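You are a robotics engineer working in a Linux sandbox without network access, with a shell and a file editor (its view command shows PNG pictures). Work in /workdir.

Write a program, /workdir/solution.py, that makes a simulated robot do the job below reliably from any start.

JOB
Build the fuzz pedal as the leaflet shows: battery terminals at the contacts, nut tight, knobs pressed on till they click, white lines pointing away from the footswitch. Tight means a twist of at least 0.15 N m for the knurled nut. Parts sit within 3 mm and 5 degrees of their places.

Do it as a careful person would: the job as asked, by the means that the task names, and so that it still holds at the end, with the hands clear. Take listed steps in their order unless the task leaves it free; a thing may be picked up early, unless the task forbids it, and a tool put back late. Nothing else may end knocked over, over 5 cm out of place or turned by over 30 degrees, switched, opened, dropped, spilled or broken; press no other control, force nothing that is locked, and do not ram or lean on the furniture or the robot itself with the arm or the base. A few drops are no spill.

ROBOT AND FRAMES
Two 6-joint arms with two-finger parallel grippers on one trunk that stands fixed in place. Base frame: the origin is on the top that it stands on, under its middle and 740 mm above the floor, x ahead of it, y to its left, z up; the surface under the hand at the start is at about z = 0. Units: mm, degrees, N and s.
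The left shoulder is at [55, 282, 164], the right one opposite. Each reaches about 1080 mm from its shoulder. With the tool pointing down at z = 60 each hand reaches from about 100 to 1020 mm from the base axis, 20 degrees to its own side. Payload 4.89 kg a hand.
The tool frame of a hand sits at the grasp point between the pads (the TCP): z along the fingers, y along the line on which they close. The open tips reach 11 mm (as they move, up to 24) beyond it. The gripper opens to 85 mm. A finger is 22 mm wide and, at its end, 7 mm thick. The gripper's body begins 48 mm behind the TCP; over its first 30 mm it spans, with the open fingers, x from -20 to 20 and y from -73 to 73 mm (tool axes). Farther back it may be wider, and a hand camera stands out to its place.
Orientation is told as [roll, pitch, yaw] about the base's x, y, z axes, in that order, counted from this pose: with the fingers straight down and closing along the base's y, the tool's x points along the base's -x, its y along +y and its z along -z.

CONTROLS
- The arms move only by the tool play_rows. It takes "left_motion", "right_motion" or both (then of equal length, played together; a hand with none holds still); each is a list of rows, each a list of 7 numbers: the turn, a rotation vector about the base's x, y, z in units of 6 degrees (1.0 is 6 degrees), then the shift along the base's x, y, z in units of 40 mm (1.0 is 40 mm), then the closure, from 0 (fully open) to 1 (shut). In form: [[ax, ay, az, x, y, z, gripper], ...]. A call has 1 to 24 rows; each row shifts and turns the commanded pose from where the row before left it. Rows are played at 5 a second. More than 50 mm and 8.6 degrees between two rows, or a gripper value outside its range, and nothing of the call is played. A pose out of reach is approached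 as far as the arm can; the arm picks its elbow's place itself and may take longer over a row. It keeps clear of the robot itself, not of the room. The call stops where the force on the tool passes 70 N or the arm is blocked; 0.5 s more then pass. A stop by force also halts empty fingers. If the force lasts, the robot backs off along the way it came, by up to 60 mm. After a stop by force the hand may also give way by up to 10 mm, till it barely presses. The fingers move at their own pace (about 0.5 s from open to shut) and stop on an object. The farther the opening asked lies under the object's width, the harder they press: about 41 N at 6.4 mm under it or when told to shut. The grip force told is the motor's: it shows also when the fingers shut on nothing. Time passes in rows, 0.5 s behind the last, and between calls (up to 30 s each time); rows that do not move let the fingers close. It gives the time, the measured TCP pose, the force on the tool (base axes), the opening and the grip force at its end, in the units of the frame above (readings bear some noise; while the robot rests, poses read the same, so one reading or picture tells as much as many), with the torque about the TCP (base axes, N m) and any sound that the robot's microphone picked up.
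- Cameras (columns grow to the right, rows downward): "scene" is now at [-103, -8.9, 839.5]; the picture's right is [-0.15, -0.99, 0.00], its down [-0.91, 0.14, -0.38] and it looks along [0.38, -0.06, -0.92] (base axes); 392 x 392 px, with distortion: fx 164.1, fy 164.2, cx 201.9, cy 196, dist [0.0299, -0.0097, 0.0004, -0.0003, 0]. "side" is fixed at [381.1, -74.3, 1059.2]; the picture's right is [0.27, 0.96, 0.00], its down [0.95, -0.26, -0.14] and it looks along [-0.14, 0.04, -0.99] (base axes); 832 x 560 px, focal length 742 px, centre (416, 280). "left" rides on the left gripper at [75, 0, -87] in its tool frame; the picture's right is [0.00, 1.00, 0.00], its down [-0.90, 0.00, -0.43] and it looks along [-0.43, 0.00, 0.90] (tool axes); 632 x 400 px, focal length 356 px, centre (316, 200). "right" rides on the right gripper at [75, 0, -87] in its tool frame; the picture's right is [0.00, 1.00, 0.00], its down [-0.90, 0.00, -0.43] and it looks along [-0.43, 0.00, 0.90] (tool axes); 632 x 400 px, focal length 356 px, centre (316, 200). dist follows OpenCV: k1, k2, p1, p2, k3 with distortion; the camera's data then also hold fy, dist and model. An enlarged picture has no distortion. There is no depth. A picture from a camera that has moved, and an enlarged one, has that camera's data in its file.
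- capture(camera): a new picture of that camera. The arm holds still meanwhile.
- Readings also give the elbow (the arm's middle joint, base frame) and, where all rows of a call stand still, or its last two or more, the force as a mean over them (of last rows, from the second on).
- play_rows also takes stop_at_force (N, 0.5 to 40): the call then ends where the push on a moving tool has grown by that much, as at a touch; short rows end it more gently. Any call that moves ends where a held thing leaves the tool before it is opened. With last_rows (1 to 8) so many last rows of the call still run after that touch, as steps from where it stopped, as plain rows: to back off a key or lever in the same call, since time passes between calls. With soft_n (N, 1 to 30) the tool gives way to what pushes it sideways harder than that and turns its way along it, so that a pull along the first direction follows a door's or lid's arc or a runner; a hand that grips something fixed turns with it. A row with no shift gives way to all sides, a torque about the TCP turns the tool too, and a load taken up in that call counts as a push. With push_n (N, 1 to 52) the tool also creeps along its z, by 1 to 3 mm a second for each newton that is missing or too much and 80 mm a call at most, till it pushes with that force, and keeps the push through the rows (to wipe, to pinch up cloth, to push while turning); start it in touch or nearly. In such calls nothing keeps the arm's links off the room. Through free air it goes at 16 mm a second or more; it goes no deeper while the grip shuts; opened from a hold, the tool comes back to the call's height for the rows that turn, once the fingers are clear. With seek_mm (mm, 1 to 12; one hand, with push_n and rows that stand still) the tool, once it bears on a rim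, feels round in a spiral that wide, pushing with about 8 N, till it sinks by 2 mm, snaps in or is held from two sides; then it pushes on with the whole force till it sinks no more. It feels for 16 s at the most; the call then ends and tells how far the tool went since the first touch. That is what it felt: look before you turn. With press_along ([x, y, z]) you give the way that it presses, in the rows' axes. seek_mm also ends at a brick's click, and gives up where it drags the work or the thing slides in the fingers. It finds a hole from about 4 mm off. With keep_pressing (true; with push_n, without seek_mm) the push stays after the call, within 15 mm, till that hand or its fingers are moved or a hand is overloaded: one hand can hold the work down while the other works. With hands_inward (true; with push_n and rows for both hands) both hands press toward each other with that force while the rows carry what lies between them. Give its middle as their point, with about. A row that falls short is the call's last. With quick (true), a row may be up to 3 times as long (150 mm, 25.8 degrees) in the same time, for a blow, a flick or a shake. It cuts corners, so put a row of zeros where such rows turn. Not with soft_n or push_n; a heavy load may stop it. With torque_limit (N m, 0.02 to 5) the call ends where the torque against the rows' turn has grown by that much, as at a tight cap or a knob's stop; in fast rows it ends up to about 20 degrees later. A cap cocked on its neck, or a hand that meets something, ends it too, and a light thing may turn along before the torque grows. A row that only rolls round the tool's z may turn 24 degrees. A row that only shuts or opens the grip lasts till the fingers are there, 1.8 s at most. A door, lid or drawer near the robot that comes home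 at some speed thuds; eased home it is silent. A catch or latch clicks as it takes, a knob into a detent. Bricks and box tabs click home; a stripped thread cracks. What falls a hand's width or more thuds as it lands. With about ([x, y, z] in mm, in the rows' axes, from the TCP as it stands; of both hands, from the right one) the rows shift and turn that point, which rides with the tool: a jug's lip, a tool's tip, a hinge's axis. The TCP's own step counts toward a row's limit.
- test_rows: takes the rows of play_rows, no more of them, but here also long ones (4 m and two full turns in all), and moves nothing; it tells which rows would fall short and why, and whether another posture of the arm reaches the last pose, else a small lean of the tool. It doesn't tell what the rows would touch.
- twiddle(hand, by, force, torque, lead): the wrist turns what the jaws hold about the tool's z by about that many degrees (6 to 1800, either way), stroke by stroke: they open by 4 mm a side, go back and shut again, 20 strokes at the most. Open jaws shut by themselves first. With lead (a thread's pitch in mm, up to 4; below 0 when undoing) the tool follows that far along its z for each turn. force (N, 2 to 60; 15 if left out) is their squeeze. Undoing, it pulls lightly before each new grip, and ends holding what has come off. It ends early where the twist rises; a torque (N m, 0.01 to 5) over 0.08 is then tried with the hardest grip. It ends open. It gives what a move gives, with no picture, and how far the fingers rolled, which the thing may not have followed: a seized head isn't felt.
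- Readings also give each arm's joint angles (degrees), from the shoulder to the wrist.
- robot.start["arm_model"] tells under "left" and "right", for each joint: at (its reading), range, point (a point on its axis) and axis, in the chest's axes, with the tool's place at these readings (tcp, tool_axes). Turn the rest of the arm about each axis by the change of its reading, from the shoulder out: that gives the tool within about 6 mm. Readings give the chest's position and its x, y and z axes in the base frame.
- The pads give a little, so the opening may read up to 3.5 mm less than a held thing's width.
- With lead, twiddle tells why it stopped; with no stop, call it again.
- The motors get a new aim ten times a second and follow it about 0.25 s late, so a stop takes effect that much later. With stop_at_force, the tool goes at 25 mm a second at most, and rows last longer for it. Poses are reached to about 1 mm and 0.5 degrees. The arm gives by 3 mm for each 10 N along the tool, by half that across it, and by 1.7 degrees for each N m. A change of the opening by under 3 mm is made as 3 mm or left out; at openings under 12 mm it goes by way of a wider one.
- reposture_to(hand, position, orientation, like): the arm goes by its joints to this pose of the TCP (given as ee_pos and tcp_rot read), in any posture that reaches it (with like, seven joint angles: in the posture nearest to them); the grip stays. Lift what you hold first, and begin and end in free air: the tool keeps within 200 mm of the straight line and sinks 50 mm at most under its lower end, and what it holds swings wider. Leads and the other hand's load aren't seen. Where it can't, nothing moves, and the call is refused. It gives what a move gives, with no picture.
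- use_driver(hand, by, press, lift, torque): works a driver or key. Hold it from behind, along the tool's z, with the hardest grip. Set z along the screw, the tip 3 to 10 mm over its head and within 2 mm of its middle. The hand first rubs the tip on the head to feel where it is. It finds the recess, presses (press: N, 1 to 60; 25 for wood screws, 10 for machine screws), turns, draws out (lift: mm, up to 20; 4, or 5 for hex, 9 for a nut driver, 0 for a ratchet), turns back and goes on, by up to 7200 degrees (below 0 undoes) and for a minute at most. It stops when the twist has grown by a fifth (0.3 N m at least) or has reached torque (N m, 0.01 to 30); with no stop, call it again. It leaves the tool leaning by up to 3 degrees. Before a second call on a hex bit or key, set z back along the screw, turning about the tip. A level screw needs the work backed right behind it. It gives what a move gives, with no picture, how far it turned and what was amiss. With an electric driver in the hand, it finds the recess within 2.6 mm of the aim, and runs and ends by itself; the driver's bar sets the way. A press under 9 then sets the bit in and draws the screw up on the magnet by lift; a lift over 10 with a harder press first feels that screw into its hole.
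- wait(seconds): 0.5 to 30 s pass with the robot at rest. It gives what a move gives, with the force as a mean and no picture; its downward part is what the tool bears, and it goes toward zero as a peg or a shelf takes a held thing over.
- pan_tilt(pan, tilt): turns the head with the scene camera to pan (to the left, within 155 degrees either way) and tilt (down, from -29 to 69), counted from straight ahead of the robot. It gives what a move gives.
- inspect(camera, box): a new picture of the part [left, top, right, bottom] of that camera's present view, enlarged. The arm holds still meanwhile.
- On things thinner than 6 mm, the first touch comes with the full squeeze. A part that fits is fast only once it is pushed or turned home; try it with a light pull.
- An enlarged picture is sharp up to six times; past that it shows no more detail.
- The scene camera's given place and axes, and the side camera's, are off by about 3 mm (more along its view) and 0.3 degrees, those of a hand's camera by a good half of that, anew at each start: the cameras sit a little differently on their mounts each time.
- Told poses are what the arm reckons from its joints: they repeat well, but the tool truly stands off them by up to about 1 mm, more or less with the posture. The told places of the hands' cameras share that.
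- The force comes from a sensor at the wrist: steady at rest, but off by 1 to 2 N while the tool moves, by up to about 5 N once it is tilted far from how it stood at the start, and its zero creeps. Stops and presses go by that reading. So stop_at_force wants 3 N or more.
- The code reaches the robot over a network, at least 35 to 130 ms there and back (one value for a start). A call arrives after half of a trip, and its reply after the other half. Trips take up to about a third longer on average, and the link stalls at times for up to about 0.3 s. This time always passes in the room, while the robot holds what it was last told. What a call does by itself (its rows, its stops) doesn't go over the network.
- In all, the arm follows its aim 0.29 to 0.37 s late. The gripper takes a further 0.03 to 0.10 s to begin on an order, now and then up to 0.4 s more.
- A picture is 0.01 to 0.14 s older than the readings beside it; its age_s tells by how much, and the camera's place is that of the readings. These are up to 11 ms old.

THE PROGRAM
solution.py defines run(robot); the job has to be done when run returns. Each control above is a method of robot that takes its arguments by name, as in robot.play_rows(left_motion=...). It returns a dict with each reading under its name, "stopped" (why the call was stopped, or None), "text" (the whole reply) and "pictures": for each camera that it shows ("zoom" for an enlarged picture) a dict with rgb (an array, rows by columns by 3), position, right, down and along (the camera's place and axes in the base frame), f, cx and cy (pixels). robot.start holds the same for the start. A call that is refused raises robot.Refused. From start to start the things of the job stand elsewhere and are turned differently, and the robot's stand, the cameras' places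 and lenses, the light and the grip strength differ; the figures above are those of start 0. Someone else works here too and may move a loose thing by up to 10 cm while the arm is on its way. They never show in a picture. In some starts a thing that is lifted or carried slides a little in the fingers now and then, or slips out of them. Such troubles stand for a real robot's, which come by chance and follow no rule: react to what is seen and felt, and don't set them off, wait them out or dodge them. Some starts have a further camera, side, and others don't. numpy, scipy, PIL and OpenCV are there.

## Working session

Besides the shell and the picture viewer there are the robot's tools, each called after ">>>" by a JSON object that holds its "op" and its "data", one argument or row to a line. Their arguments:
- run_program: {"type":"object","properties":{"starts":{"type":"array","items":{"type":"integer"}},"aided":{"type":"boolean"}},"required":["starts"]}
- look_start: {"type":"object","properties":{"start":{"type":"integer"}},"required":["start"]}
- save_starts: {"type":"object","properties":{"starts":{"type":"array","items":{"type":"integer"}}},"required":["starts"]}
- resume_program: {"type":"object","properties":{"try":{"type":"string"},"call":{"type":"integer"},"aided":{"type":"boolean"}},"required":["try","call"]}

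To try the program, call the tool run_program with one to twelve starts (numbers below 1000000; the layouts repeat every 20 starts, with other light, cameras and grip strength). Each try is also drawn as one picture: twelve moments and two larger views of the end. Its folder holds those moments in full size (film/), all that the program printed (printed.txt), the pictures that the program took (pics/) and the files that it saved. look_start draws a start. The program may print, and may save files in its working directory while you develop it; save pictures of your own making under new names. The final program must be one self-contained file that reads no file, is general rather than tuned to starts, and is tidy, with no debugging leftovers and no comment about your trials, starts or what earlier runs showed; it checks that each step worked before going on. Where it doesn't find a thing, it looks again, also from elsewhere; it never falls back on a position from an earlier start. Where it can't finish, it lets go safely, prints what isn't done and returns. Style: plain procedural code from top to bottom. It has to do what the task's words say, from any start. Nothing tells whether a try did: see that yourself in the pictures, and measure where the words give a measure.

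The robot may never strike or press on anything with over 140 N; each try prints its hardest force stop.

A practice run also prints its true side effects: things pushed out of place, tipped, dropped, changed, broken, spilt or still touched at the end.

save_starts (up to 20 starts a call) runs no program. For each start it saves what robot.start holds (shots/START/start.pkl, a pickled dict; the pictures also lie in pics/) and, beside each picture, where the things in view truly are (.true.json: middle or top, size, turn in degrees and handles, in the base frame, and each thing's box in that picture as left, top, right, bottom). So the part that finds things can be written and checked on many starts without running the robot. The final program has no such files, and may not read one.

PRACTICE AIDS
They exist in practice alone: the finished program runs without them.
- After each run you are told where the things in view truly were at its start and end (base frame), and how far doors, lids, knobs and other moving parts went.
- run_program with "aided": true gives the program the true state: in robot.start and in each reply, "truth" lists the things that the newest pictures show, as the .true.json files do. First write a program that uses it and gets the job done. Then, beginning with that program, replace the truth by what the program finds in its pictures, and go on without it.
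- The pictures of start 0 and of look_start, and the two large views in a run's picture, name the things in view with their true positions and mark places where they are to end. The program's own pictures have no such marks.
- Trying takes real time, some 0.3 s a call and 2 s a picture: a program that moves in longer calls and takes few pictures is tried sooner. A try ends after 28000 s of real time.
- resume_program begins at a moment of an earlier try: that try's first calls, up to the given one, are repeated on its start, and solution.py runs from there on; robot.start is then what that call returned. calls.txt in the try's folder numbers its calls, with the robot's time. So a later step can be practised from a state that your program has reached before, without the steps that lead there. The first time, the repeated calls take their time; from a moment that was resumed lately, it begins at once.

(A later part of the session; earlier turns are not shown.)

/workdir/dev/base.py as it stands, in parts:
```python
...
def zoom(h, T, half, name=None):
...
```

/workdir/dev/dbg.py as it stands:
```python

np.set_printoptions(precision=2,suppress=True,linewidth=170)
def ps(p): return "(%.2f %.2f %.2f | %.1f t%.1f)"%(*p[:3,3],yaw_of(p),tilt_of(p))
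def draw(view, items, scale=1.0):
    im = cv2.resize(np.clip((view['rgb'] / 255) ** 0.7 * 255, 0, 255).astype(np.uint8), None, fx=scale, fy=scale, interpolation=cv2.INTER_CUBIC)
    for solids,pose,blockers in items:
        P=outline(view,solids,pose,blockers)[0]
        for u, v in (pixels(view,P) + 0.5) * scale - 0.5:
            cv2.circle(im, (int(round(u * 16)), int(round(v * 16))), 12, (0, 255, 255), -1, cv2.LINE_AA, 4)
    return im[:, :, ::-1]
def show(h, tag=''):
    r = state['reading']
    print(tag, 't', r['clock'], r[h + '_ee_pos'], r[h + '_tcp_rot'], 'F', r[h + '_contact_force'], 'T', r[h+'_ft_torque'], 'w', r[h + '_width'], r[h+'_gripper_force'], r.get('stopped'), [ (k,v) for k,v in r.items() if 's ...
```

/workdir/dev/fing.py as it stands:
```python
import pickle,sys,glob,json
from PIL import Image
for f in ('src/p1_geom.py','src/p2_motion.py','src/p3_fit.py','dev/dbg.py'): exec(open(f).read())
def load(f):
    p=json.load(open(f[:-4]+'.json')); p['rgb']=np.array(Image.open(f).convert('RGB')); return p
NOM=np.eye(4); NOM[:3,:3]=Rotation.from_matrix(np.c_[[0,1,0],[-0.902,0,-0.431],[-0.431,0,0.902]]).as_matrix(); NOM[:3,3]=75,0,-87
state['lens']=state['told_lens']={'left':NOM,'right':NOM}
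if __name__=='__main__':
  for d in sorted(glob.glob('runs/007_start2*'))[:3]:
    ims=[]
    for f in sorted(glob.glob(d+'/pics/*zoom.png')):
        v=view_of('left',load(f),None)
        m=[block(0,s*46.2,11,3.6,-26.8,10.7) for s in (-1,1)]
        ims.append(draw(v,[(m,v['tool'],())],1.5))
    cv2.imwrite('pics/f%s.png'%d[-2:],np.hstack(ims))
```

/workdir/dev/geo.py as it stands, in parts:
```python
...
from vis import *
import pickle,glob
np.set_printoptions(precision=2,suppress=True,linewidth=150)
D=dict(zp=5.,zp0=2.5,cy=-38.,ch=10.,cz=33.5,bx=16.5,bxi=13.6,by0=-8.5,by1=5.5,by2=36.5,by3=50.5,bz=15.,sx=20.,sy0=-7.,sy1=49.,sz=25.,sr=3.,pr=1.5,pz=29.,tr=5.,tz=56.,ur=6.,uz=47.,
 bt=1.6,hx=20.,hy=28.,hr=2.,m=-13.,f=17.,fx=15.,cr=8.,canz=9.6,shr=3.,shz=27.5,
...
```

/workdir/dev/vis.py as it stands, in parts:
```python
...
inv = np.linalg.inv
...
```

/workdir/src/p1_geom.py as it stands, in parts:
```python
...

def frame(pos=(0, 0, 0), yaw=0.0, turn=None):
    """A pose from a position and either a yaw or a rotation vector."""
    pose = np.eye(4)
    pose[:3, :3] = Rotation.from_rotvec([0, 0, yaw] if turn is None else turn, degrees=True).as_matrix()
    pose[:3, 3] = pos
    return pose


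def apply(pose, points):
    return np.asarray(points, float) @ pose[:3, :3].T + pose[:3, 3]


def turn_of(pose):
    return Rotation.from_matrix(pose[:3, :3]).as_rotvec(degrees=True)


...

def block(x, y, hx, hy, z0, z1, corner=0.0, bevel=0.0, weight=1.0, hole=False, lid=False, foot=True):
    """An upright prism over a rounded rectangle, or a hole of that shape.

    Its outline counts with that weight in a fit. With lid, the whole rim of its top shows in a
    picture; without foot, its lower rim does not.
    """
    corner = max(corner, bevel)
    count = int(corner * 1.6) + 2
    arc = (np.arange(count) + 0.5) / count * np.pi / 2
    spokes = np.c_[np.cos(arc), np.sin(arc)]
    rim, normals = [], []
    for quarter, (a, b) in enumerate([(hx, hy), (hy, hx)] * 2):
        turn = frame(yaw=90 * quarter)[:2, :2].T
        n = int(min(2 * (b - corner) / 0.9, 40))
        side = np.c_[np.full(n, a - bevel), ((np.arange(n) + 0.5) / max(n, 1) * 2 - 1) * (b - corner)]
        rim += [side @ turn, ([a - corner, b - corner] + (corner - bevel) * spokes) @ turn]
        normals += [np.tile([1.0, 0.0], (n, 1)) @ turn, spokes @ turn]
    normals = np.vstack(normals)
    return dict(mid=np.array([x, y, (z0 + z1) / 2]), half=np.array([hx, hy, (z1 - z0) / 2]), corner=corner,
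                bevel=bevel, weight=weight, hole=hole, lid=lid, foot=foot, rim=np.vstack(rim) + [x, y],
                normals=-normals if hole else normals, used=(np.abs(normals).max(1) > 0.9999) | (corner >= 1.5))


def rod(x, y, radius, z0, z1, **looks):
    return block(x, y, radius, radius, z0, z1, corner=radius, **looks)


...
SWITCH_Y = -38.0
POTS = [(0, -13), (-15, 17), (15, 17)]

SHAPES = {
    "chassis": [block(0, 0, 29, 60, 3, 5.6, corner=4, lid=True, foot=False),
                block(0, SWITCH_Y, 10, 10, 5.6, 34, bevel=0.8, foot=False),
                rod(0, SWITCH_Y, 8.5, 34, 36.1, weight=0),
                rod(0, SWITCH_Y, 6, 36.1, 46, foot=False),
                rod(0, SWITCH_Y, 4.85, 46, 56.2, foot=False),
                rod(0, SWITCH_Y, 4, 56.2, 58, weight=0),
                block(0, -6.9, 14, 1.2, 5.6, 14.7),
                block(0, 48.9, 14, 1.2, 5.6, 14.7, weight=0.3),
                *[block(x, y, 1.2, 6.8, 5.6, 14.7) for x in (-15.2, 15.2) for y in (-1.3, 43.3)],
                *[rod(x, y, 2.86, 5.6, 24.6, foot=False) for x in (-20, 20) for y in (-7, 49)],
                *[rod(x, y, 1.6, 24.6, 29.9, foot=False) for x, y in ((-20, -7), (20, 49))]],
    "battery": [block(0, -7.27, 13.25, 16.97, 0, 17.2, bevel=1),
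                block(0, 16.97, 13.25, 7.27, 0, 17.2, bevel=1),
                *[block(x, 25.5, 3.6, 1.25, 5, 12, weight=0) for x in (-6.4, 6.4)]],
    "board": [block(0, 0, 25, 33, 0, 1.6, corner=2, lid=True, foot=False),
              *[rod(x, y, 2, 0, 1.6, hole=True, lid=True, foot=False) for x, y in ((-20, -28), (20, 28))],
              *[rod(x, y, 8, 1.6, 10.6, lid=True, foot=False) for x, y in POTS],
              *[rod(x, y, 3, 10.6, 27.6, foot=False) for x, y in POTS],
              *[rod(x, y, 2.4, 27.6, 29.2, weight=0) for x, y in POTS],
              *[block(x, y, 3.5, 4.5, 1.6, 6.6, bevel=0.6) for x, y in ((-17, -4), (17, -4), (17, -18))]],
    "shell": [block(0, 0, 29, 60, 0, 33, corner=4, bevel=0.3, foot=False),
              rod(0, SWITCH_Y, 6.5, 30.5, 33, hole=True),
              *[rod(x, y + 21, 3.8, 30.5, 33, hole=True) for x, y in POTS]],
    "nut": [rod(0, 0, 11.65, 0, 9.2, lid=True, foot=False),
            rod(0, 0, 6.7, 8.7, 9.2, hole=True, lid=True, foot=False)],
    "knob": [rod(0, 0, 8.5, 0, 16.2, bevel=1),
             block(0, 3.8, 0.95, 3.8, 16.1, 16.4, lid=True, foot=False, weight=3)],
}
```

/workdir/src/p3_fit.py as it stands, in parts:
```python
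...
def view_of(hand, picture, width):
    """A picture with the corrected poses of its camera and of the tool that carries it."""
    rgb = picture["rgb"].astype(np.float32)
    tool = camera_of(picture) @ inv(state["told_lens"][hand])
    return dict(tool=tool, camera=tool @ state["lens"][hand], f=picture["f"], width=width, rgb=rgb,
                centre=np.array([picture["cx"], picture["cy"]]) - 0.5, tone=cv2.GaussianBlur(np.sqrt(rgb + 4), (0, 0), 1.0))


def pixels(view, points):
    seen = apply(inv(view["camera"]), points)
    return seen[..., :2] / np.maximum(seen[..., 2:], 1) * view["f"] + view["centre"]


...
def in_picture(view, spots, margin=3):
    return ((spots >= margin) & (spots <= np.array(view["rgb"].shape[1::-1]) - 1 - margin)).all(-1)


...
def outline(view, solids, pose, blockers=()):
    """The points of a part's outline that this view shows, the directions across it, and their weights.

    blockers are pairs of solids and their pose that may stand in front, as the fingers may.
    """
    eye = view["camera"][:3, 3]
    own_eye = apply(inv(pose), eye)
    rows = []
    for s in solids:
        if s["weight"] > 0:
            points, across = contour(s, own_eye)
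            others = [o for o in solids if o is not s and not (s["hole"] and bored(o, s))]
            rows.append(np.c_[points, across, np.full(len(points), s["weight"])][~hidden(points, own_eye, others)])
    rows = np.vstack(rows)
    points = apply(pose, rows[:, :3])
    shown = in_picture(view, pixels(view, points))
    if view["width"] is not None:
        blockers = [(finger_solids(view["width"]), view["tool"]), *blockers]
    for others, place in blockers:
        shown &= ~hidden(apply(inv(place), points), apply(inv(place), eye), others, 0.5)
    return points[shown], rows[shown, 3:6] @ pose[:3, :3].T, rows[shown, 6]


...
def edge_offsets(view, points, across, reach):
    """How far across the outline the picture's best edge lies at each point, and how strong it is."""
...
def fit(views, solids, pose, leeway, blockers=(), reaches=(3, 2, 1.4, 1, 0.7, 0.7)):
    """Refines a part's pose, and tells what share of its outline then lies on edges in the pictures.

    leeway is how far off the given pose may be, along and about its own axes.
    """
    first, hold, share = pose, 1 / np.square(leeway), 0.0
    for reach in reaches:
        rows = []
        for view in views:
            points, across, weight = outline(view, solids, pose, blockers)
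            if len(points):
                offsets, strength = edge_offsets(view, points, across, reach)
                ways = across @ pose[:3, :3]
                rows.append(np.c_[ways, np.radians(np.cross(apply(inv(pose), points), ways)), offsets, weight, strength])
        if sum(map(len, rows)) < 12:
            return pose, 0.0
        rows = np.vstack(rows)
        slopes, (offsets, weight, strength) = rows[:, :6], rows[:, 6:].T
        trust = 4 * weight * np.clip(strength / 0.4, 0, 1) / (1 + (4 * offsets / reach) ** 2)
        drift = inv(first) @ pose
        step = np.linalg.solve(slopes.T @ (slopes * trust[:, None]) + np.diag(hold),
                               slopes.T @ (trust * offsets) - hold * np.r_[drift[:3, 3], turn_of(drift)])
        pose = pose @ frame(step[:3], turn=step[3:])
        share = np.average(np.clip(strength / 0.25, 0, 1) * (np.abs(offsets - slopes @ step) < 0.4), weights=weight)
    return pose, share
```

View /workdir/pics/m.png

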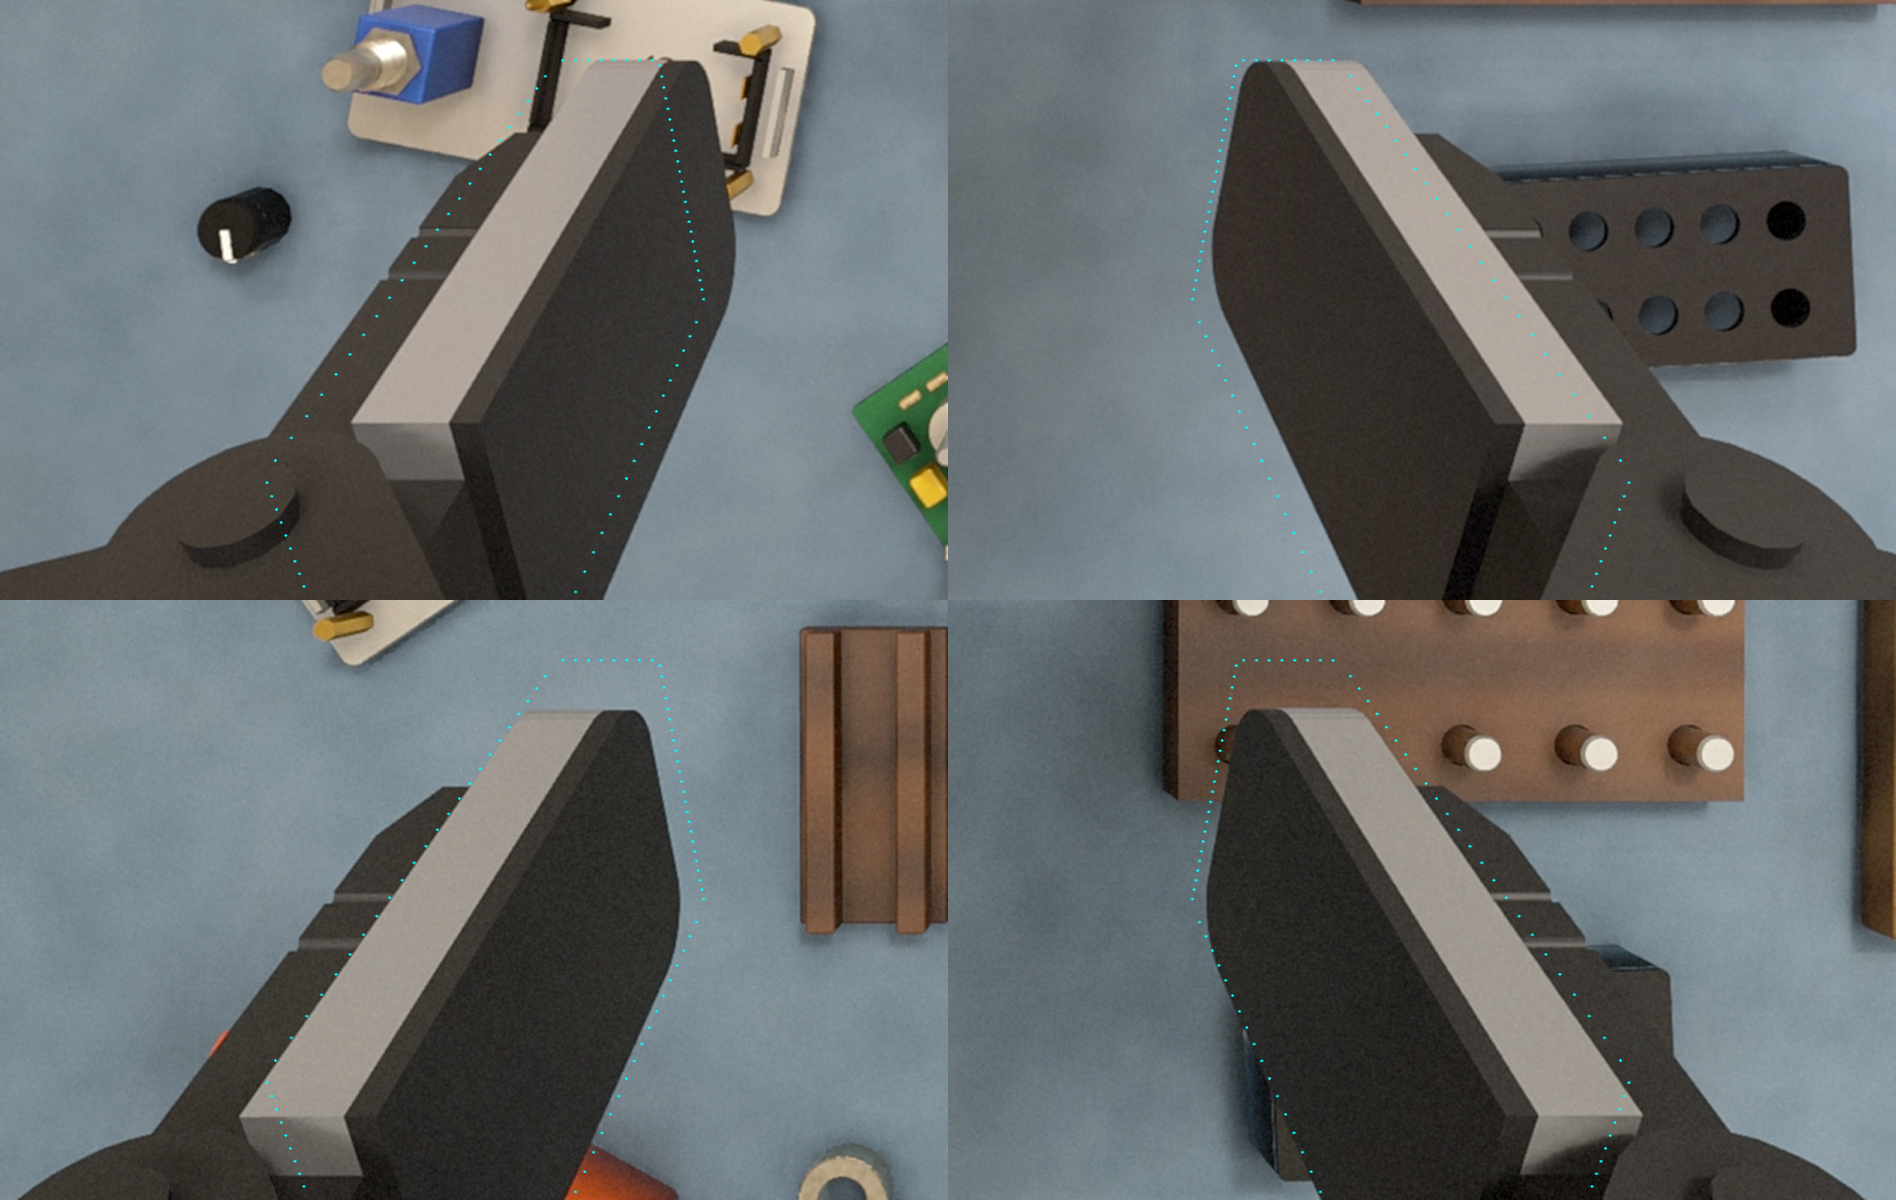

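```bash
cd /workdir && python3 - <<'E'
s=open('src/p1_geom.py').read()
s=s.replace('''def block(x, y, hx, hy, z0, z1, corner=0.0, bevel=0.0, weight=1.0, hole=False, lid=False, foot=True):
    """An upright prism over a rounded rectangle, or a hole of that shape.

    Its outline counts with that weight in a fit. With lid, the whole rim of its top shows in a
    picture; without foot, its lower rim does not.
    """''','''def block(x, y, hx, hy, z0, z1, tint=PALE, corner=0.0, bevel=0.0, weight=1.0, hole=False, lid=False, foot=True):
    """An upright prism over a rounded rectangle, or a hole of that shape.

    tint is the way in which its colour stands out, and its outline counts with that weight in a
    fit. With lid, the whole rim of its top shows in a picture; without foot, its lower rim does not.
    """''')
s=s.replace('''    return dict(mid=np.array([x, y, (z0 + z1) / 2]), half=np.array([hx, hy, (z1 - z0) / 2]), corner=corner,
                bevel=bevel,''','''    return dict(mid=np.array([x, y, (z0 + z1) / 2]), half=np.array([hx, hy, (z1 - z0) / 2]), tint=tint, corner=corner,
                bevel=bevel,''')
s=s.replace('''def rod(x, y, radius, z0, z1, **looks):
    return block(x, y, radius, radius, z0, z1, corner=radius, **looks)''','''def rod(x, y, radius, z0, z1, tint=PALE, **looks):
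    return block(x, y, radius, radius, z0, z1, tint, corner=radius, **looks)''')
s=s.replace('''def frame(pos''','''RED, GREEN, BLUE, GOLD, PALE, DARK = np.array([(0.8, -0.45, -0.4), (-0.4, 0.8, -0.45), (-0.7, -0.5, 0.5),
                                               (0.7, 0.0, -0.7), (0.8, 0.55, 0.2), (-0.65, -0.65, -0.4)])


def frame(pos''',1)
i=s.index('SHAPES = {')
s=s[:i]+'''SHAPES = {
    "chassis": [block(0, 0, 29, 60, 3, 5.6, corner=4, lid=True, foot=False),
                block(0, SWITCH_Y, 10, 10, 5.6, 34, BLUE, bevel=0.8, foot=False),
                rod(0, SWITCH_Y, 8.5, 34, 36.1, weight=0),
                rod(0, SWITCH_Y, 6, 36.1, 46, foot=False),
                rod(0, SWITCH_Y, 4.85, 46, 56.2, foot=False),
                rod(0, SWITCH_Y, 4, 56.2, 58, weight=0),
                block(0, -6.9, 14, 1.2, 5.6, 14.7, DARK),
                block(0, 48.9, 14, 1.2, 5.6, 14.7, DARK, weight=0.3),
                *[block(x, y, 1.2, 6.8, 5.6, 14.7, DARK) for x in (-15.2, 15.2) for y in (-1.3, 43.3)],
                *[rod(x, y, 2.86, 5.6, 24.6, GOLD, foot=False) for x in (-20, 20) for y in (-7, 49)],
                *[rod(x, y, 1.6, 24.6, 29.9, GOLD, foot=False) for x, y in ((-20, -7), (20, 49))]],
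    "battery": [block(0, -7.27, 13.25, 16.97, 0, 17.2, DARK, bevel=1),
                block(0, 16.97, 13.25, 7.27, 0, 17.2, bevel=1),
                *[block(x, 25.5, 3.6, 1.25, 5, 12, weight=0) for x in (-6.4, 6.4)]],
    "board": [block(0, 0, 25, 33, 0, 1.6, GREEN, corner=2, lid=True, foot=False),
              *[rod(x, y, 2, 0, 1.6, -GREEN, hole=True, lid=True, foot=False) for x, y in ((-20, -28), (20, 28))],
              *[rod(x, y, 8, 1.6, 10.6, lid=True, foot=False) for x, y in POTS],
              *[rod(x, y, 3, 10.6, 27.6, foot=False) for x, y in POTS],
              *[rod(x, y, 2.4, 27.6, 29.2, weight=0) for x, y in POTS],
              *[block(x, y, 3.5, 4.5, 1.6, 6.6, tint, bevel=0.6)
                for x, y, tint in ((-17, -4, RED), (17, -4, GOLD), (17, -18, DARK))]],
    "shell": [block(0, 0, 29, 60, 0, 33, RED, corner=4, bevel=0.3, foot=False),
              rod(0, SWITCH_Y, 6.5, 30.5, 33, -RED, hole=True),
              *[rod(x, y + 21, 3.8, 30.5, 33, -RED, hole=True) for x, y in POTS]],
    "nut": [rod(0, 0, 11.65, 0, 9.2, lid=True, foot=False),
            rod(0, 0, 6.7, 8.7, 9.2, DARK, hole=True, lid=True, foot=False)],
    "knob": [rod(0, 0, 8.5, 0, 16.2, DARK, bevel=1),
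             block(0, 3.8, 0.95, 3.8, 16.1, 16.4, lid=True, foot=False, weight=3)],
}
'''
open('src/p1_geom.py','w').write(s)

s=open('src/p3_fit.py').read()
s=s.replace('''    """The points of a part's outline that this view shows, the directions across it, and their weights.
''','''    """The points of a part's outline that this view shows, with the direction across it, weight and tint.
''')
s=s.replace('''rows.append(np.c_[points, across, np.full(len(points), s["weight"])][~hidden''','''rows.append(np.c_[points, across, np.tile([s["weight"], *s["tint"]], (len(points), 1))][~hidden''')
s=s.replace("pose[:3, :3].T, rows[shown, 6]\n","pose[:3, :3].T, rows[shown, 6], rows[shown, 7:]\n")
s=s.replace("points, across, weight = outline(","points, across, weight, _ = outline(")
s+='''

def grid(reach, step, axes):
    """Shifts of up to reach along each of the axes."""
    ticks = np.arange(-round(reach / step), round(reach / step) + 1) * step
    return np.stack(np.meshgrid(*[ticks] * len(axes)), -1).reshape(-1, len(axes)) @ np.array(axes)


def search(views, solids, poses, shifts, step, blockers=()):
    """Each of the poses at the shift where the colours change across its outline as they should, the best first."""
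    sums, totals = np.zeros((len(poses), len(shifts))), np.full(len(poses), 10.0)
    for view in views:
        depth = apply(inv(view["camera"]), poses[0][:3, 3])[2]
        tone = cv2.GaussianBlur(view["tone"], (0, 0), np.clip(0.5 * step * view["f"] / max(depth, 50), 0.5, 12))
        moves = (shifts @ view["camera"][:3, :3]).astype(np.float32)[:, None]
        for i, pose in enumerate(poses):
            points, across, weight, tint = outline(view, solids, pose, blockers)
            if len(points) == 0:
                continue
            few = slice(None, None, len(points) // 200 + 1)
            sides = []
            for side in (-step, step):
                seen = apply(inv(view["camera"]), points + side * across)[few].astype(np.float32) + moves
                spots = (seen[..., :2] * (view["f"] / seen[..., 2:]) + view["centre"]).astype(np.float32)
                sides.append(cv2.remap(tone, spots, None, cv2.INTER_LINEAR, borderMode=cv2.BORDER_REPLICATE))
            sums[i] += np.clip(np.einsum("spc,pc->sp", sides[0] - sides[1], tint[few]) / 1.5, -1, 1) @ weight[few]
            totals[i] += weight[few].sum()
    scores = sums.max(1) / totals
    return [(scores[i], frame(shifts[sums[i].argmax()]) @ poses[i]) for i in np.argsort(-scores)]
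'''
open('src/p3_fit.py','w').write(s)
E
cat > dev/fing2.py <<'E'
exec(open('dev/fing.py').read().split("if __name__")[0])
D=dict(yi=44.4,yo=50.1,z0=-26.8,z1=8.6,yp=42.6,xb=11.,zt=10.7)
def model(d):
    return [q for s in (-1,1) for q in (block(10.95,s*(d['yi']+d['yo'])/2,0.05,(d['yo']-d['yi'])/2,d['z0'],d['z1'],weight=2),
       block((8-d['xb'])/2,s*(d['yp']+0.05),(8+d['xb'])/2,0.05,d['z0']-10,d['zt'],DARK,foot=False))]
runs=sorted(glob.glob('runs/007_start2*'))+sorted(glob.glob('runs/006_start*'))
V=[[view_of('left',load(f),None) for f in sorted(glob.glob(d+'/pics/*zoom.png'))] for d in runs]
V=[v for v in V if len(v)==2]
LEE=[3,3,3,.15,.15,.15]
P=[]
for vs in V:
    sc,p=search(vs,model(D),[vs[0]['tool']],grid(6,1,np.eye(3)),1)[0]
    p,sh=fit(vs,model(D),p,LEE,reaches=(1,.7,.5,.4)); P.append(p)
    d=inv(vs[0]['tool'])@p; print(round(sc,2),round(sh,2),d[:3,3],turn_of(d))
def cost(D,P):
    c=0;n=0;Q=[]
    for vs,p in zip(V,P):
        p=frame(p[:3,3])@frame(turn=turn_of(vs[0]['tool']))
        p,_=fit(vs,model(D),p,LEE,reaches=(.8,.5,.4)); Q.append(p)
        for v in vs:
            pts,ac,w,_=outline(v,model(D),p); o,st=edge_offsets(v,pts,ac,0.5); c+=(w*np.log(1+(o/0.08)**2)).sum(); n+=w.sum()
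    return c/n,Q
best,P=cost(D,P)
for step in (.4,.2,.2,.1,.05):
    for k in ('yi','yo','z0','z1','yp','zt'):
        for s in (1,-1):
            while True:
                E={**D,k:D[k]+s*step}; c,Q=cost(E,P)
                if c<best: best,D,P=c,E,Q
                else: break
    print(round(best,3),{k:round(v,2) for k,v in D.items()})
A=np.array([np.r_[(inv(vs[0]['tool'])@p)[:3,3],turn_of(inv(vs[0]['tool'])@p)] for vs,p in zip(V,P)]); print(A,A.mean(0),A.std(0))
cv2.imwrite('pics/m.png',np.vstack([np.hstack([draw(v,[(model(D),P[i],())],1.3) for v in V[i]]) for i in (0,1)]))
E
time python3 dev/fing2.py
```

```text
0.75 0.7 [0.06 1.99 3.43] [-0.01 -0.02  0.  ]
0.78 0.75 [-0.06 -0.32 -2.63] [ 0.03 -0.02 -0.03]
0.81 0.63 [ 0.05  0.68 -0.78] [-0.02 -0.02  0.  ]
0.81 0.66 [-3.61  1.67  2.88] [ 0.02  0.02 -0.04]
0.79 0.6 [-0.67  0.26 -1.16] [-0.07 -0.    0.06]
0.78 0.58 [ 0.06 -1.24  2.65] [ 0.03  0.02 -0.05]
0.8 0.65 [ 0.25 -1.12 -0.46] [-0.   -0.01 -0.02]
0.79 0.71 [ 0.82  1.76 -4.09] [-0.03 -0.    0.  ]
0.83 0.78 [-0.99 -2.26  1.66] [ 0.04 -0.01 -0.03]
0.76 0.62 [ 0.01 -0.43 -0.13] [-0.04 -0.   -0.02]
0.84 0.61 [-0.72 -1.29 -1.28] [-0.02  0.    0.02]
0.76 0.53 [ 2.5  -0.84 -2.69] [-0.03 -0.02  0.01]
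0.858 {'yi': 45.2, 'yo': 50.5, 'z0': -27.6, 'z1': 9.8, 'yp': 42.6, 'xb': 11.0, 'zt': 10.7}
0.601 {'yi': 45.4, 'yo': 50.5, 'z0': -27.2, 'z1': 10.0, 'yp': 42.6, 'xb': 11.0, 'zt': 10.7}
0.601 {'yi': 45.4, 'yo': 50.5, 'z0': -27.2, 'z1': 10.0, 'yp': 42.6, 'xb': 11.0, 'zt': 10.7}
0.584 {'yi': 45.4, 'yo': 50.5, 'z0': -27.3, 'z1': 9.9, 'yp': 42.6, 'xb': 11.0, 'zt': 10.7}
0.564 {'yi': 45.4, 'yo': 50.55, 'z0': -27.3, 'z1': 9.95, 'yp': 42.6, 'xb': 11.0, 'zt': 10.7}
[[-1.63  2.05  3.24  0.02 -0.    0.01]
 [-1.63 -0.36 -2.87  0.01 -0.02  0.  ]
 [-1.47  0.68 -1.01 -0.04  0.01  0.04]
 [-4.81  1.45  3.31 -0.01  0.   -0.01]
 [-1.66  0.61 -1.28 -0.1   0.    0.1 ]
 [-1.01 -1.52  3.07 -0.01  0.   -0.02]
 [-1.21 -1.13  0.3  -0.04 -0.01 -0.02]
 [-0.57  1.75 -3.5   0.01 -0.02  0.  ]
 [-2.61 -2.35  1.52 -0.02  0.02 -0.  ]
 [-1.44 -0.57  0.55  0.04 -0.   -0.05]
 [-2.22 -1.35 -0.48  0.02 -0.01  0.03]
 [ 1.53 -0.55 -2.38  0.   -0.04  0.01]] [-1.56 -0.11  0.04 -0.01 -0.01  0.01] [1.39 1.35 2.29 0.04 0.01 0.03]
real	0m12.537s
user	0m12.598s
sys	0m0.124s
```

View /workdir/pics/m.png

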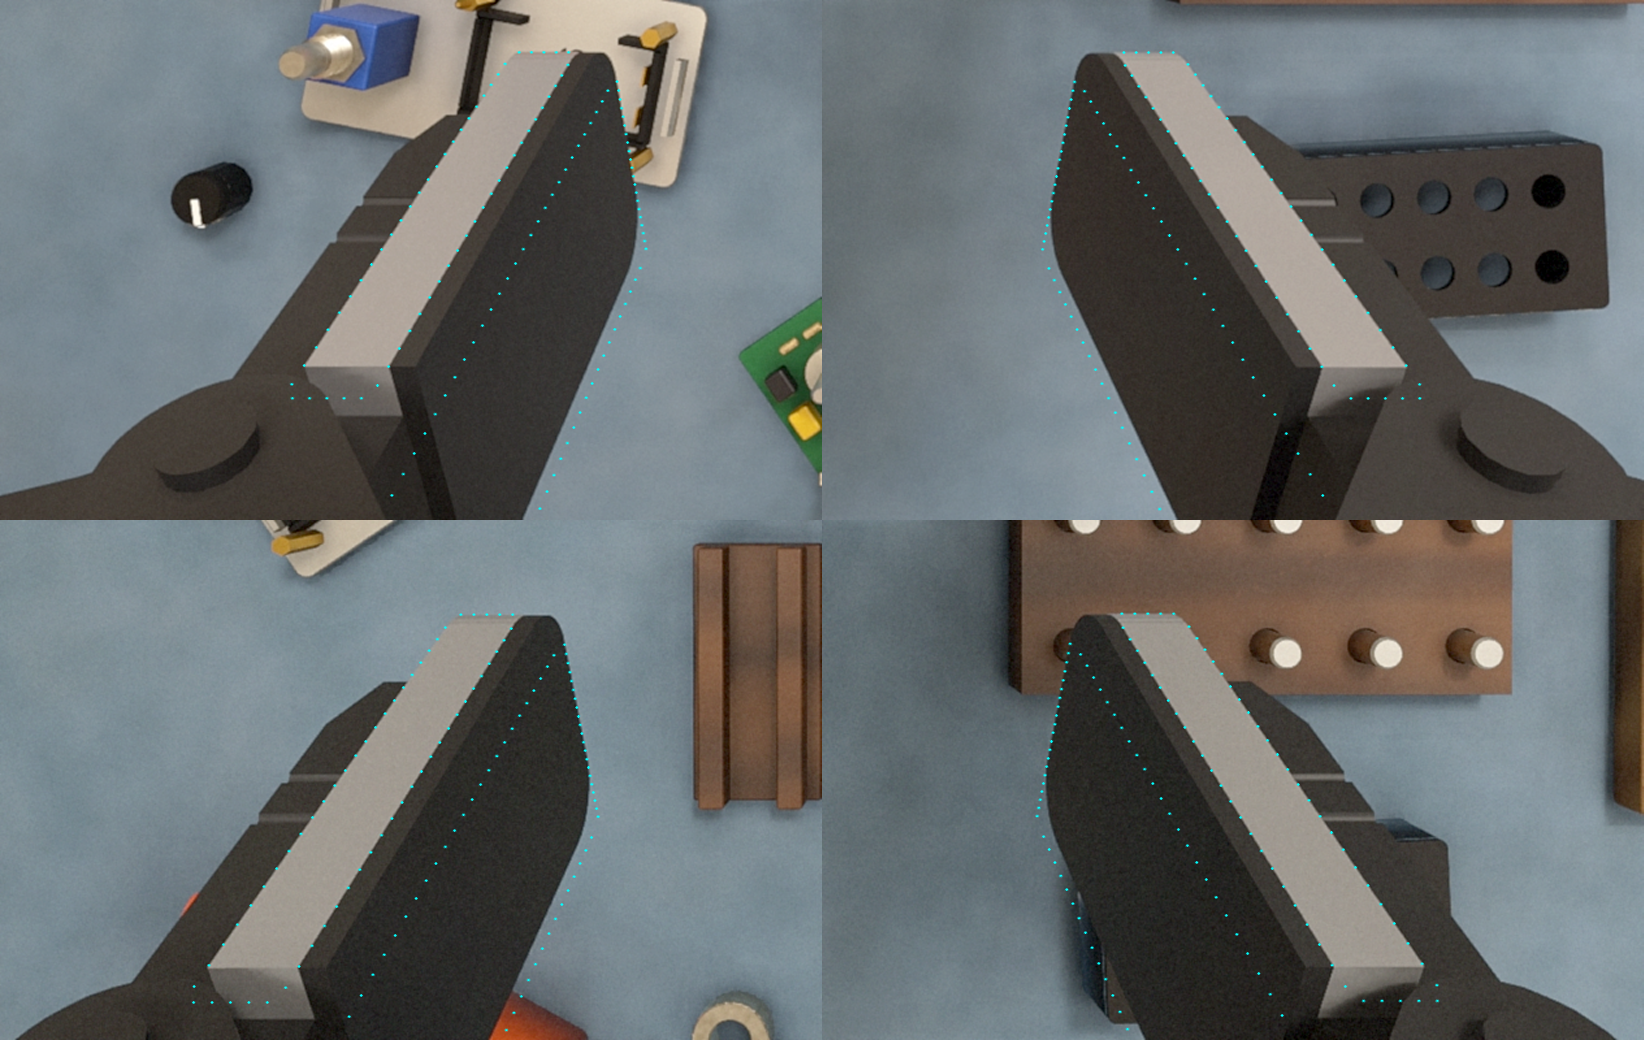

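```bash
cd /workdir && cat > dev/fing3.py <<'E'
exec(open('dev/fing.py').read().split("if __name__")[0])
runs=sorted(glob.glob('runs/007_start2*'))+sorted(glob.glob('runs/006_start*'))
V=[[view_of('left',load(f),None) for f in sorted(glob.glob(d+'/pics/*zoom.png'))] for d in runs]
V=[v for v in V if len(v)==2]
D=dict(yi=45.4,yo=50.55,yi2=45.4,yo2=50.55,z0=-25.5,z1=9.9,yp=42.6,yp2=42.6,yb=43.4,yb2=43.4,zt=10.7)
def segs(d):
    out=[]
    for s in (-1,1):
        out+=[((11,s*d['yi2'],-24),(11,s*d['yi'],5),25),((11,s*d['yo2'],-24),(11,s*d['yo'],5),25),((11,s*46,d['z0']),(11,s*50,d['z0']),10),((11,s*45.5,d['z1']),(11,s*49.5,d['z1']),8),
              ((11,s*d['yp2'],-24),(11,s*d['yp'],5),20),((-11,s*d['yb2'],-24),(-11,s*d['yb'],5),25),((-6,s*42.6,d['zt']),(6,s*42.6,d['zt']),15)]
    P=np.vstack([np.linspace(a,b,n) for a,b,n in out]); T=np.vstack([np.tile(np.subtract(b,a),(n,1)) for a,b,n in out]); I=np.concatenate([[i%7]*n for i,(a,b,n) in enumerate(out)])
    return P,T,I
A0=np.array([[-1.63,2.05,3.24],[-1.63,-.36,-2.87],[-1.47,.68,-1.01],[-4.81,1.45,3.31],[-1.66,.61,-1.28],[-1.01,-1.52,3.07],[-1.21,-1.13,.3],[-.57,1.75,-3.5],[-2.61,-2.35,1.52],[-1.44,-.57,.55],[-2.22,-1.35,-.48],[1.53,-.55,-2.38]])
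M=[frame(a) for a in A0]; keys=list(D)
for reach in (.9,.9,.7,.5,.4,.3,.3,.3):
    n=len(V)*6+len(keys); H=np.zeros((n,n)); g=np.zeros(n); res=[]
    P,T,I=segs(D); dP=[(segs({**D,k:D[k]+1})[0]-P) for k in keys]
    for i,vs in enumerate(V):
        for v in vs:
            pose=v['tool']@M[i]; eye=apply(inv(pose),v['camera'][:3,3]); N=np.cross(T,eye-P); N/=norm(N,axis=1,keepdims=True)
            ok=in_picture(v,pixels(v,apply(pose,P)))
            o,st=edge_offsets(v,apply(pose,P),N@pose[:3,:3].T,reach); w=ok*np.clip(st/.2,0,1)/(1+(4*o/reach)**2)
            J=np.zeros((len(P),n)); J[:,6*i:6*i+3]=N; J[:,6*i+3:6*i+6]=np.radians(np.cross(P-eye,N))
            for k in range(len(keys)): J[:,6*len(V)+k]=(dP[k]*N).sum(1)
            H+=J.T@(J*w[:,None]); g+=J.T@(w*o); res.append(np.c_[I,o,w][ok])
    lam=np.r_[np.tile([1e-3]*3+[.3]*3,len(V)),[1e3 if k=='zt' else 1e-3 for k in keys]]
    cur=np.r_[np.concatenate([np.r_[m[:3,3],turn_of(m)] for m in M]),np.zeros(len(keys))]
    # pad symmetric: front edge and back edge at the same y
    for a,b in (('yp','yb'),('yp2','yb2')):
        r=np.zeros(n); r[6*len(V)+keys.index(a)]=1; r[6*len(V)+keys.index(b)]=-1; H+=30*np.outer(r,r); g+=30*r*(D[b]-D[a])
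    x=np.linalg.solve(H+np.diag(lam),g-lam*cur)
    for i in range(len(V)):
        eye=NOM[:3,3]; M[i]=frame(x[6*i:6*i+3])@frame(eye,turn=x[6*i+3:6*i+6])@frame(-eye)@M[i]
    for k,key in enumerate(keys): D[key]+=x[6*len(V)+k]
res=np.vstack(res); print([ (round(float(np.median(np.abs(res[res[:,0]==i,1]))),3),round(res[res[:,0]==i,2].mean(),2)) for i in range(7)])
print({k:round(float(v),2) for k,v in D.items()})
A=np.array([np.r_[(inv(m)@NOM)[:3,3],turn_of(m)] for m in M]); print(A,A.mean(0),A.std(0))
ims=[]
for i in (0,1):
    row=[]
    for v in V[i]:
        im=draw(v,[],1.3).copy()
        for u,w in (pixels(v,apply(v['tool']@M[i],segs(D)[0]))+.5)*1.3-.5: cv2.circle(im,(int(u*16),int(w*16)),14,(255,255,0),-1,cv2.LINE_AA,4)
        row.append(im)
    ims.append(np.hstack(row))
cv2.imwrite('pics/m.png',np.vstack(ims))
E
time python3 dev/fing3.py; python3 dev/geo.py 1 | sed -n 3,9p
```

```text
[(0.011, np.float64(0.86)), (0.012, np.float64(0.85)), (0.024, np.float64(0.69)), (0.041, np.float64(0.61)), (0.106, np.float64(0.16)), (0.014, np.float64(0.91)), (0.089, np.float64(0.42))]
{'yi': 48.34, 'yo': 53.91, 'yi2': 48.35, 'yo2': 53.89, 'z0': -20.93, 'z1': 16.23, 'yp': 45.66, 'yp2': 45.58, 'yb': 45.68, 'yb2': 45.61, 'zt': 10.7}
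[[ 80.9   -2.58 -90.62   0.11  -0.05   0.13]
 [ 80.87   0.37 -84.06   0.02  -0.05  -0.02]
 [ 80.84  -0.91 -85.88   0.02   0.04   0.09]
 [ 84.28  -1.4  -90.64  -0.04  -0.02  -0.05]
 [ 81.01  -0.87 -85.41  -0.06   0.1    0.15]
 [ 80.3    1.96 -90.57  -0.1   -0.06  -0.08]
 [ 80.4    1.75 -87.48  -0.21  -0.09  -0.13]
 [ 79.6   -2.06 -83.51   0.1   -0.16   0.03]
 [ 82.08   2.69 -88.58  -0.06   0.05  -0.07]
 [ 80.8    0.8  -87.65  -0.01   0.    -0.11]
 [ 81.65   1.15 -86.54   0.09   0.05   0.07]
 [ 77.25   0.48 -84.98  -0.02  -0.25   0.08]] [ 80.83   0.12 -87.16  -0.01  -0.04   0.01] [1.55 1.6  2.43 0.09 0.09 0.09]
chassis [276.49 -37.48   0.  ] -11.06
board [383.53  73.7    0.  ] -55.75
shell [136.59  33.98   0.  ] -28.8
battery [227.88 186.03   0.  ] 108.15
nut [403.51 169.34   0.  ] -0.0
{'zp': 5.67, 'zp0': 2.5, 'cy': -38.11, 'ch': 9.98, 'cz': 34.03, 'bx': 16.36, 'bxi': 13.97, 'by0': -8.06, 'by1': 5.5, 'by2': 36.62, 'by3': 50.14, 'bz': 14.74, 'sx': 20.08, 'sy0': -7.01, 'sy1': 49.12, 'sz': 24.66, 'sr': 2.86, 'pr': 1.59, 'pz': 29.87, 'tr': 4.85, 'tz': 56.17, 'ur': 5.97, 'uz': 45.79, 'bt': 1.58, 'hx': 20.05, 'hy': 28.05, 'hr': 1.97, 'm': -13.04, 'f': 17.01, 'fx': 15.03, 'cr': 8.03, 'canz': 10.63, 'shr': 3.01, 'shz': 27.59, 'sh': 32.97, 'Hy': -38.07, 'Hr': 6.5, 'hm': 7.98, 'hf': 38.02, 'hfx': 15.03, 'hrr': 3.79, 'st': 2.52, 'bw': 13.27, 'bl': 24.23, 'bh': 16.92, 'bs': 9.7, 'nr': 12.0, 'nh': 9.2, 'ni': 6.0, 'nl': 11.64}
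[[ 0.47 -0.11 -0.24 -0.09  0.09  0.01  0.04 -0.04 -0.12  0.16  0.02 -0.02  0.12 -0.29  0.42  0.01 -0.43  0.06  0.08 -0.12  0.13 -0.15 -0.04  0.07
real	0m0.788s
user	0m1.185s
sys	0m0.065s
```

View /workdir/pics/m.png

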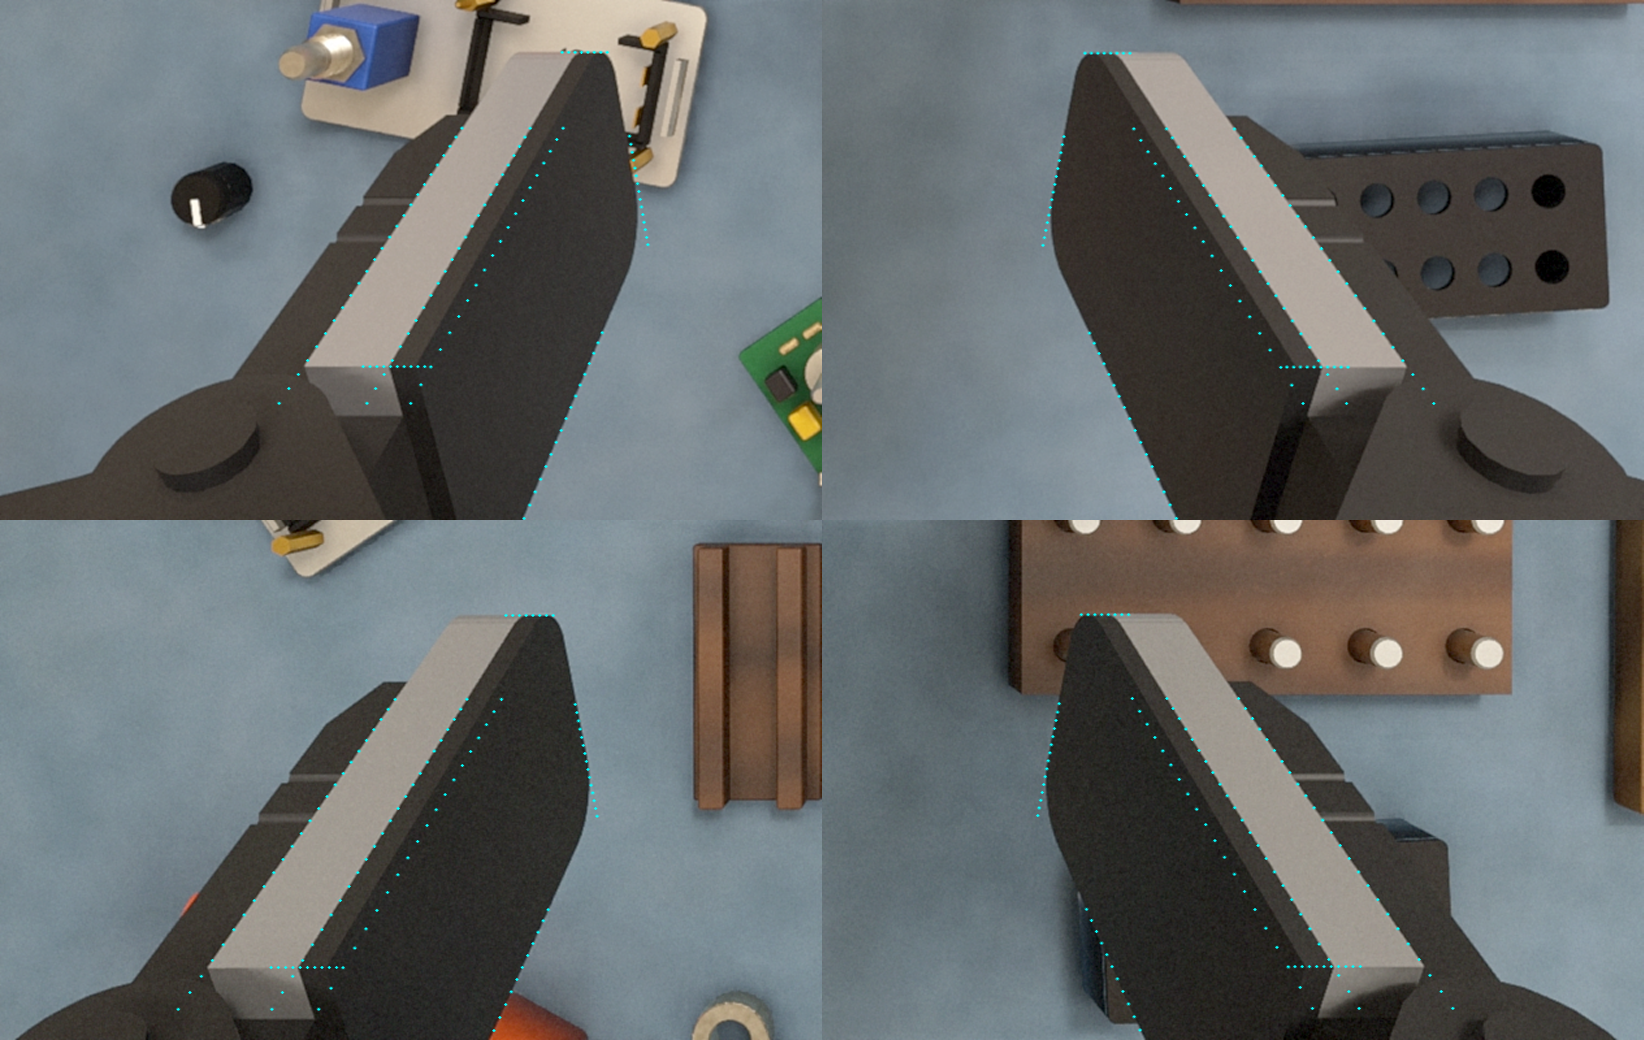

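```bash
cd /workdir && python3 - <<'E'
s=open('dev/fing3.py').read()
s=s.replace("yp=42.6,yp2=42.6,yb=43.4,yb2=43.4","yp=43.4,yp2=43.4,yb=42.6,yb2=42.6").replace("k=='zt'","k in ('zt','yb')").replace("lam=np.r_[np.tile([1e-3]*3+[.3]*3,len(V)),[1e3","lam=np.r_[np.tile([1e-3]*3+[.3]*3,len(V)),[1e6")
s=s.replace("for a,b in (('yp','yb'),('yp2','yb2')):","for a,b in ():").replace("(.9,.9,.7","(.9,.9,.9,.9,.7")
s=s.replace("M=[frame(a) for a in A0]","""import pickle
fs=sorted(glob.glob('runs/004_start0/f_*.pkl')); print(fs)
M=[frame(a+[0.8,0,0]) for a in A0]""")
open('dev/fing3.py','w').write(s)
E
python3 dev/fing3.py; python3 dev/geo.py 1 | grep mount; cat dev/e3.py | head -40
```

```text
['runs/004_start0/f_0.pkl', 'runs/004_start0/f_10.pkl', 'runs/004_start0/f_2.pkl', 'runs/004_start0/f_4.pkl', 'runs/004_start0/f_6.pkl', 'runs/004_start0/f_8.pkl']
[(0.006, np.float64(0.98)), (0.007, np.float64(0.97)), (0.011, np.float64(0.76)), (0.032, np.float64(0.66)), (0.006, np.float64(0.97)), (0.007, np.float64(0.96)), (0.006, np.float64(0.96))]
{'yi': 44.06, 'yo': 49.13, 'yi2': 44.08, 'yo2': 49.15, 'z0': -26.76, 'z1': 7.17, 'yp': 42.51, 'yp2': 42.51, 'yb': 42.6, 'yb2': 42.6, 'zt': 10.7}
[[ 74.8   -2.14 -90.24   0.03  -0.01   0.07]
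 [ 74.72   0.29 -84.26   0.05  -0.03  -0.02]
 [ 74.74  -0.71 -85.92  -0.03   0.09   0.06]
 [ 77.89  -1.14 -90.29  -0.09   0.02  -0.1 ]
 [ 74.85  -0.68 -85.51  -0.12   0.12   0.12]
 [ 74.24   1.67 -90.23  -0.04  -0.02  -0.04]
 [ 74.31   1.47 -87.41  -0.12  -0.06  -0.11]
 [ 73.59  -1.71 -83.74   0.    -0.11  -0.01]
 [ 75.91   2.29 -88.37   0.03   0.12  -0.03]
 [ 74.67   0.64 -87.58   0.04   0.02  -0.09]
 [ 75.41   0.9  -86.57   0.17   0.04   0.11]
 [ 71.42   0.4  -85.1   -0.    -0.23   0.09]] [ 74.71   0.11 -87.1   -0.01  -0.     0.  ] [1.43 1.33 2.22 0.08 0.1  0.08]
mount [0.28 0.41 0.49] [-0.13  0.07  0.11]
def run(robot):
    init(robot)
    h='right'
    move('left', [450, 350, 350])
    move(h, [450, -300, 330])
    move(h, [330, -280, 100]); show(h)
    for k in range(3):
        call('play_rows', right_motion=[[0]*7]); show(h,'still')
    for d in (0.2,0.2,0.2,0.5,0.5,-0.5,-0.5,1,-1,3,-3):
        call('play_rows', right_motion=[[0,0,0,d/40,0,0,0]]); show(h,'dx %g'%d)
    call('wait', seconds=1); show(h,'wait')
    for d in (0.2,0.2,-0.5,1,-1):
        call('play_rows', right_motion=[[0,0,d/6,0,0,0,0]]); show(h,'dyaw %g'%d)
    for g in (0,0.2,0.4,0.6,0.8,1.0):
        S.grip[h]=g
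        r=call('play_rows', right_motion=[[0]*6+[g]]); show(h,'g %g'%g)
        save('f_%d'%(g*10), call('capture',camera=h)['pictures'][h])
        move(h,[330,-280,32])
        r=call('play_rows', right_motion=[[0]*5+[-2/40,g]]*14, stop_at_force=4); show(h,'touch')
        r=call('wait',seconds=0.5); show(h,'wait')
        r=call('play_rows', right_motion=[[0]*5+[-1/40,g]]); show(h,'1 down')
        move(h,[330,-280,60]); show(h,'up')
    print(r['text'])
    move(h,[330,-280,120],g=0)
    r=call('test_rows', right_motion=[[0,0,0,-40/40,0,0,0]]*6); print(r)
    r=call('test_rows', right_motion=[[0,0,0,-330/40,280/40,0,0]]); print(r)
    r=call('test_rows', right_motion=[[0,0,0,0,10/40,0,0]]); print(r)
    T = np.array([210,-210,8])
    move(h,[260,-210,150])
    for i, (yaw, pitch, dist) in enumerate([(0, 25.5, 170), (0, 0, 160), (60, 0, 160), (90, -15, 190)]):
        p, R = look_at(h, T, dist, yaw, pitch)
        move(h, p, R); show(h, 'knob')
        zoom(h, T, 18, 'v_knob_%d' % i)
```

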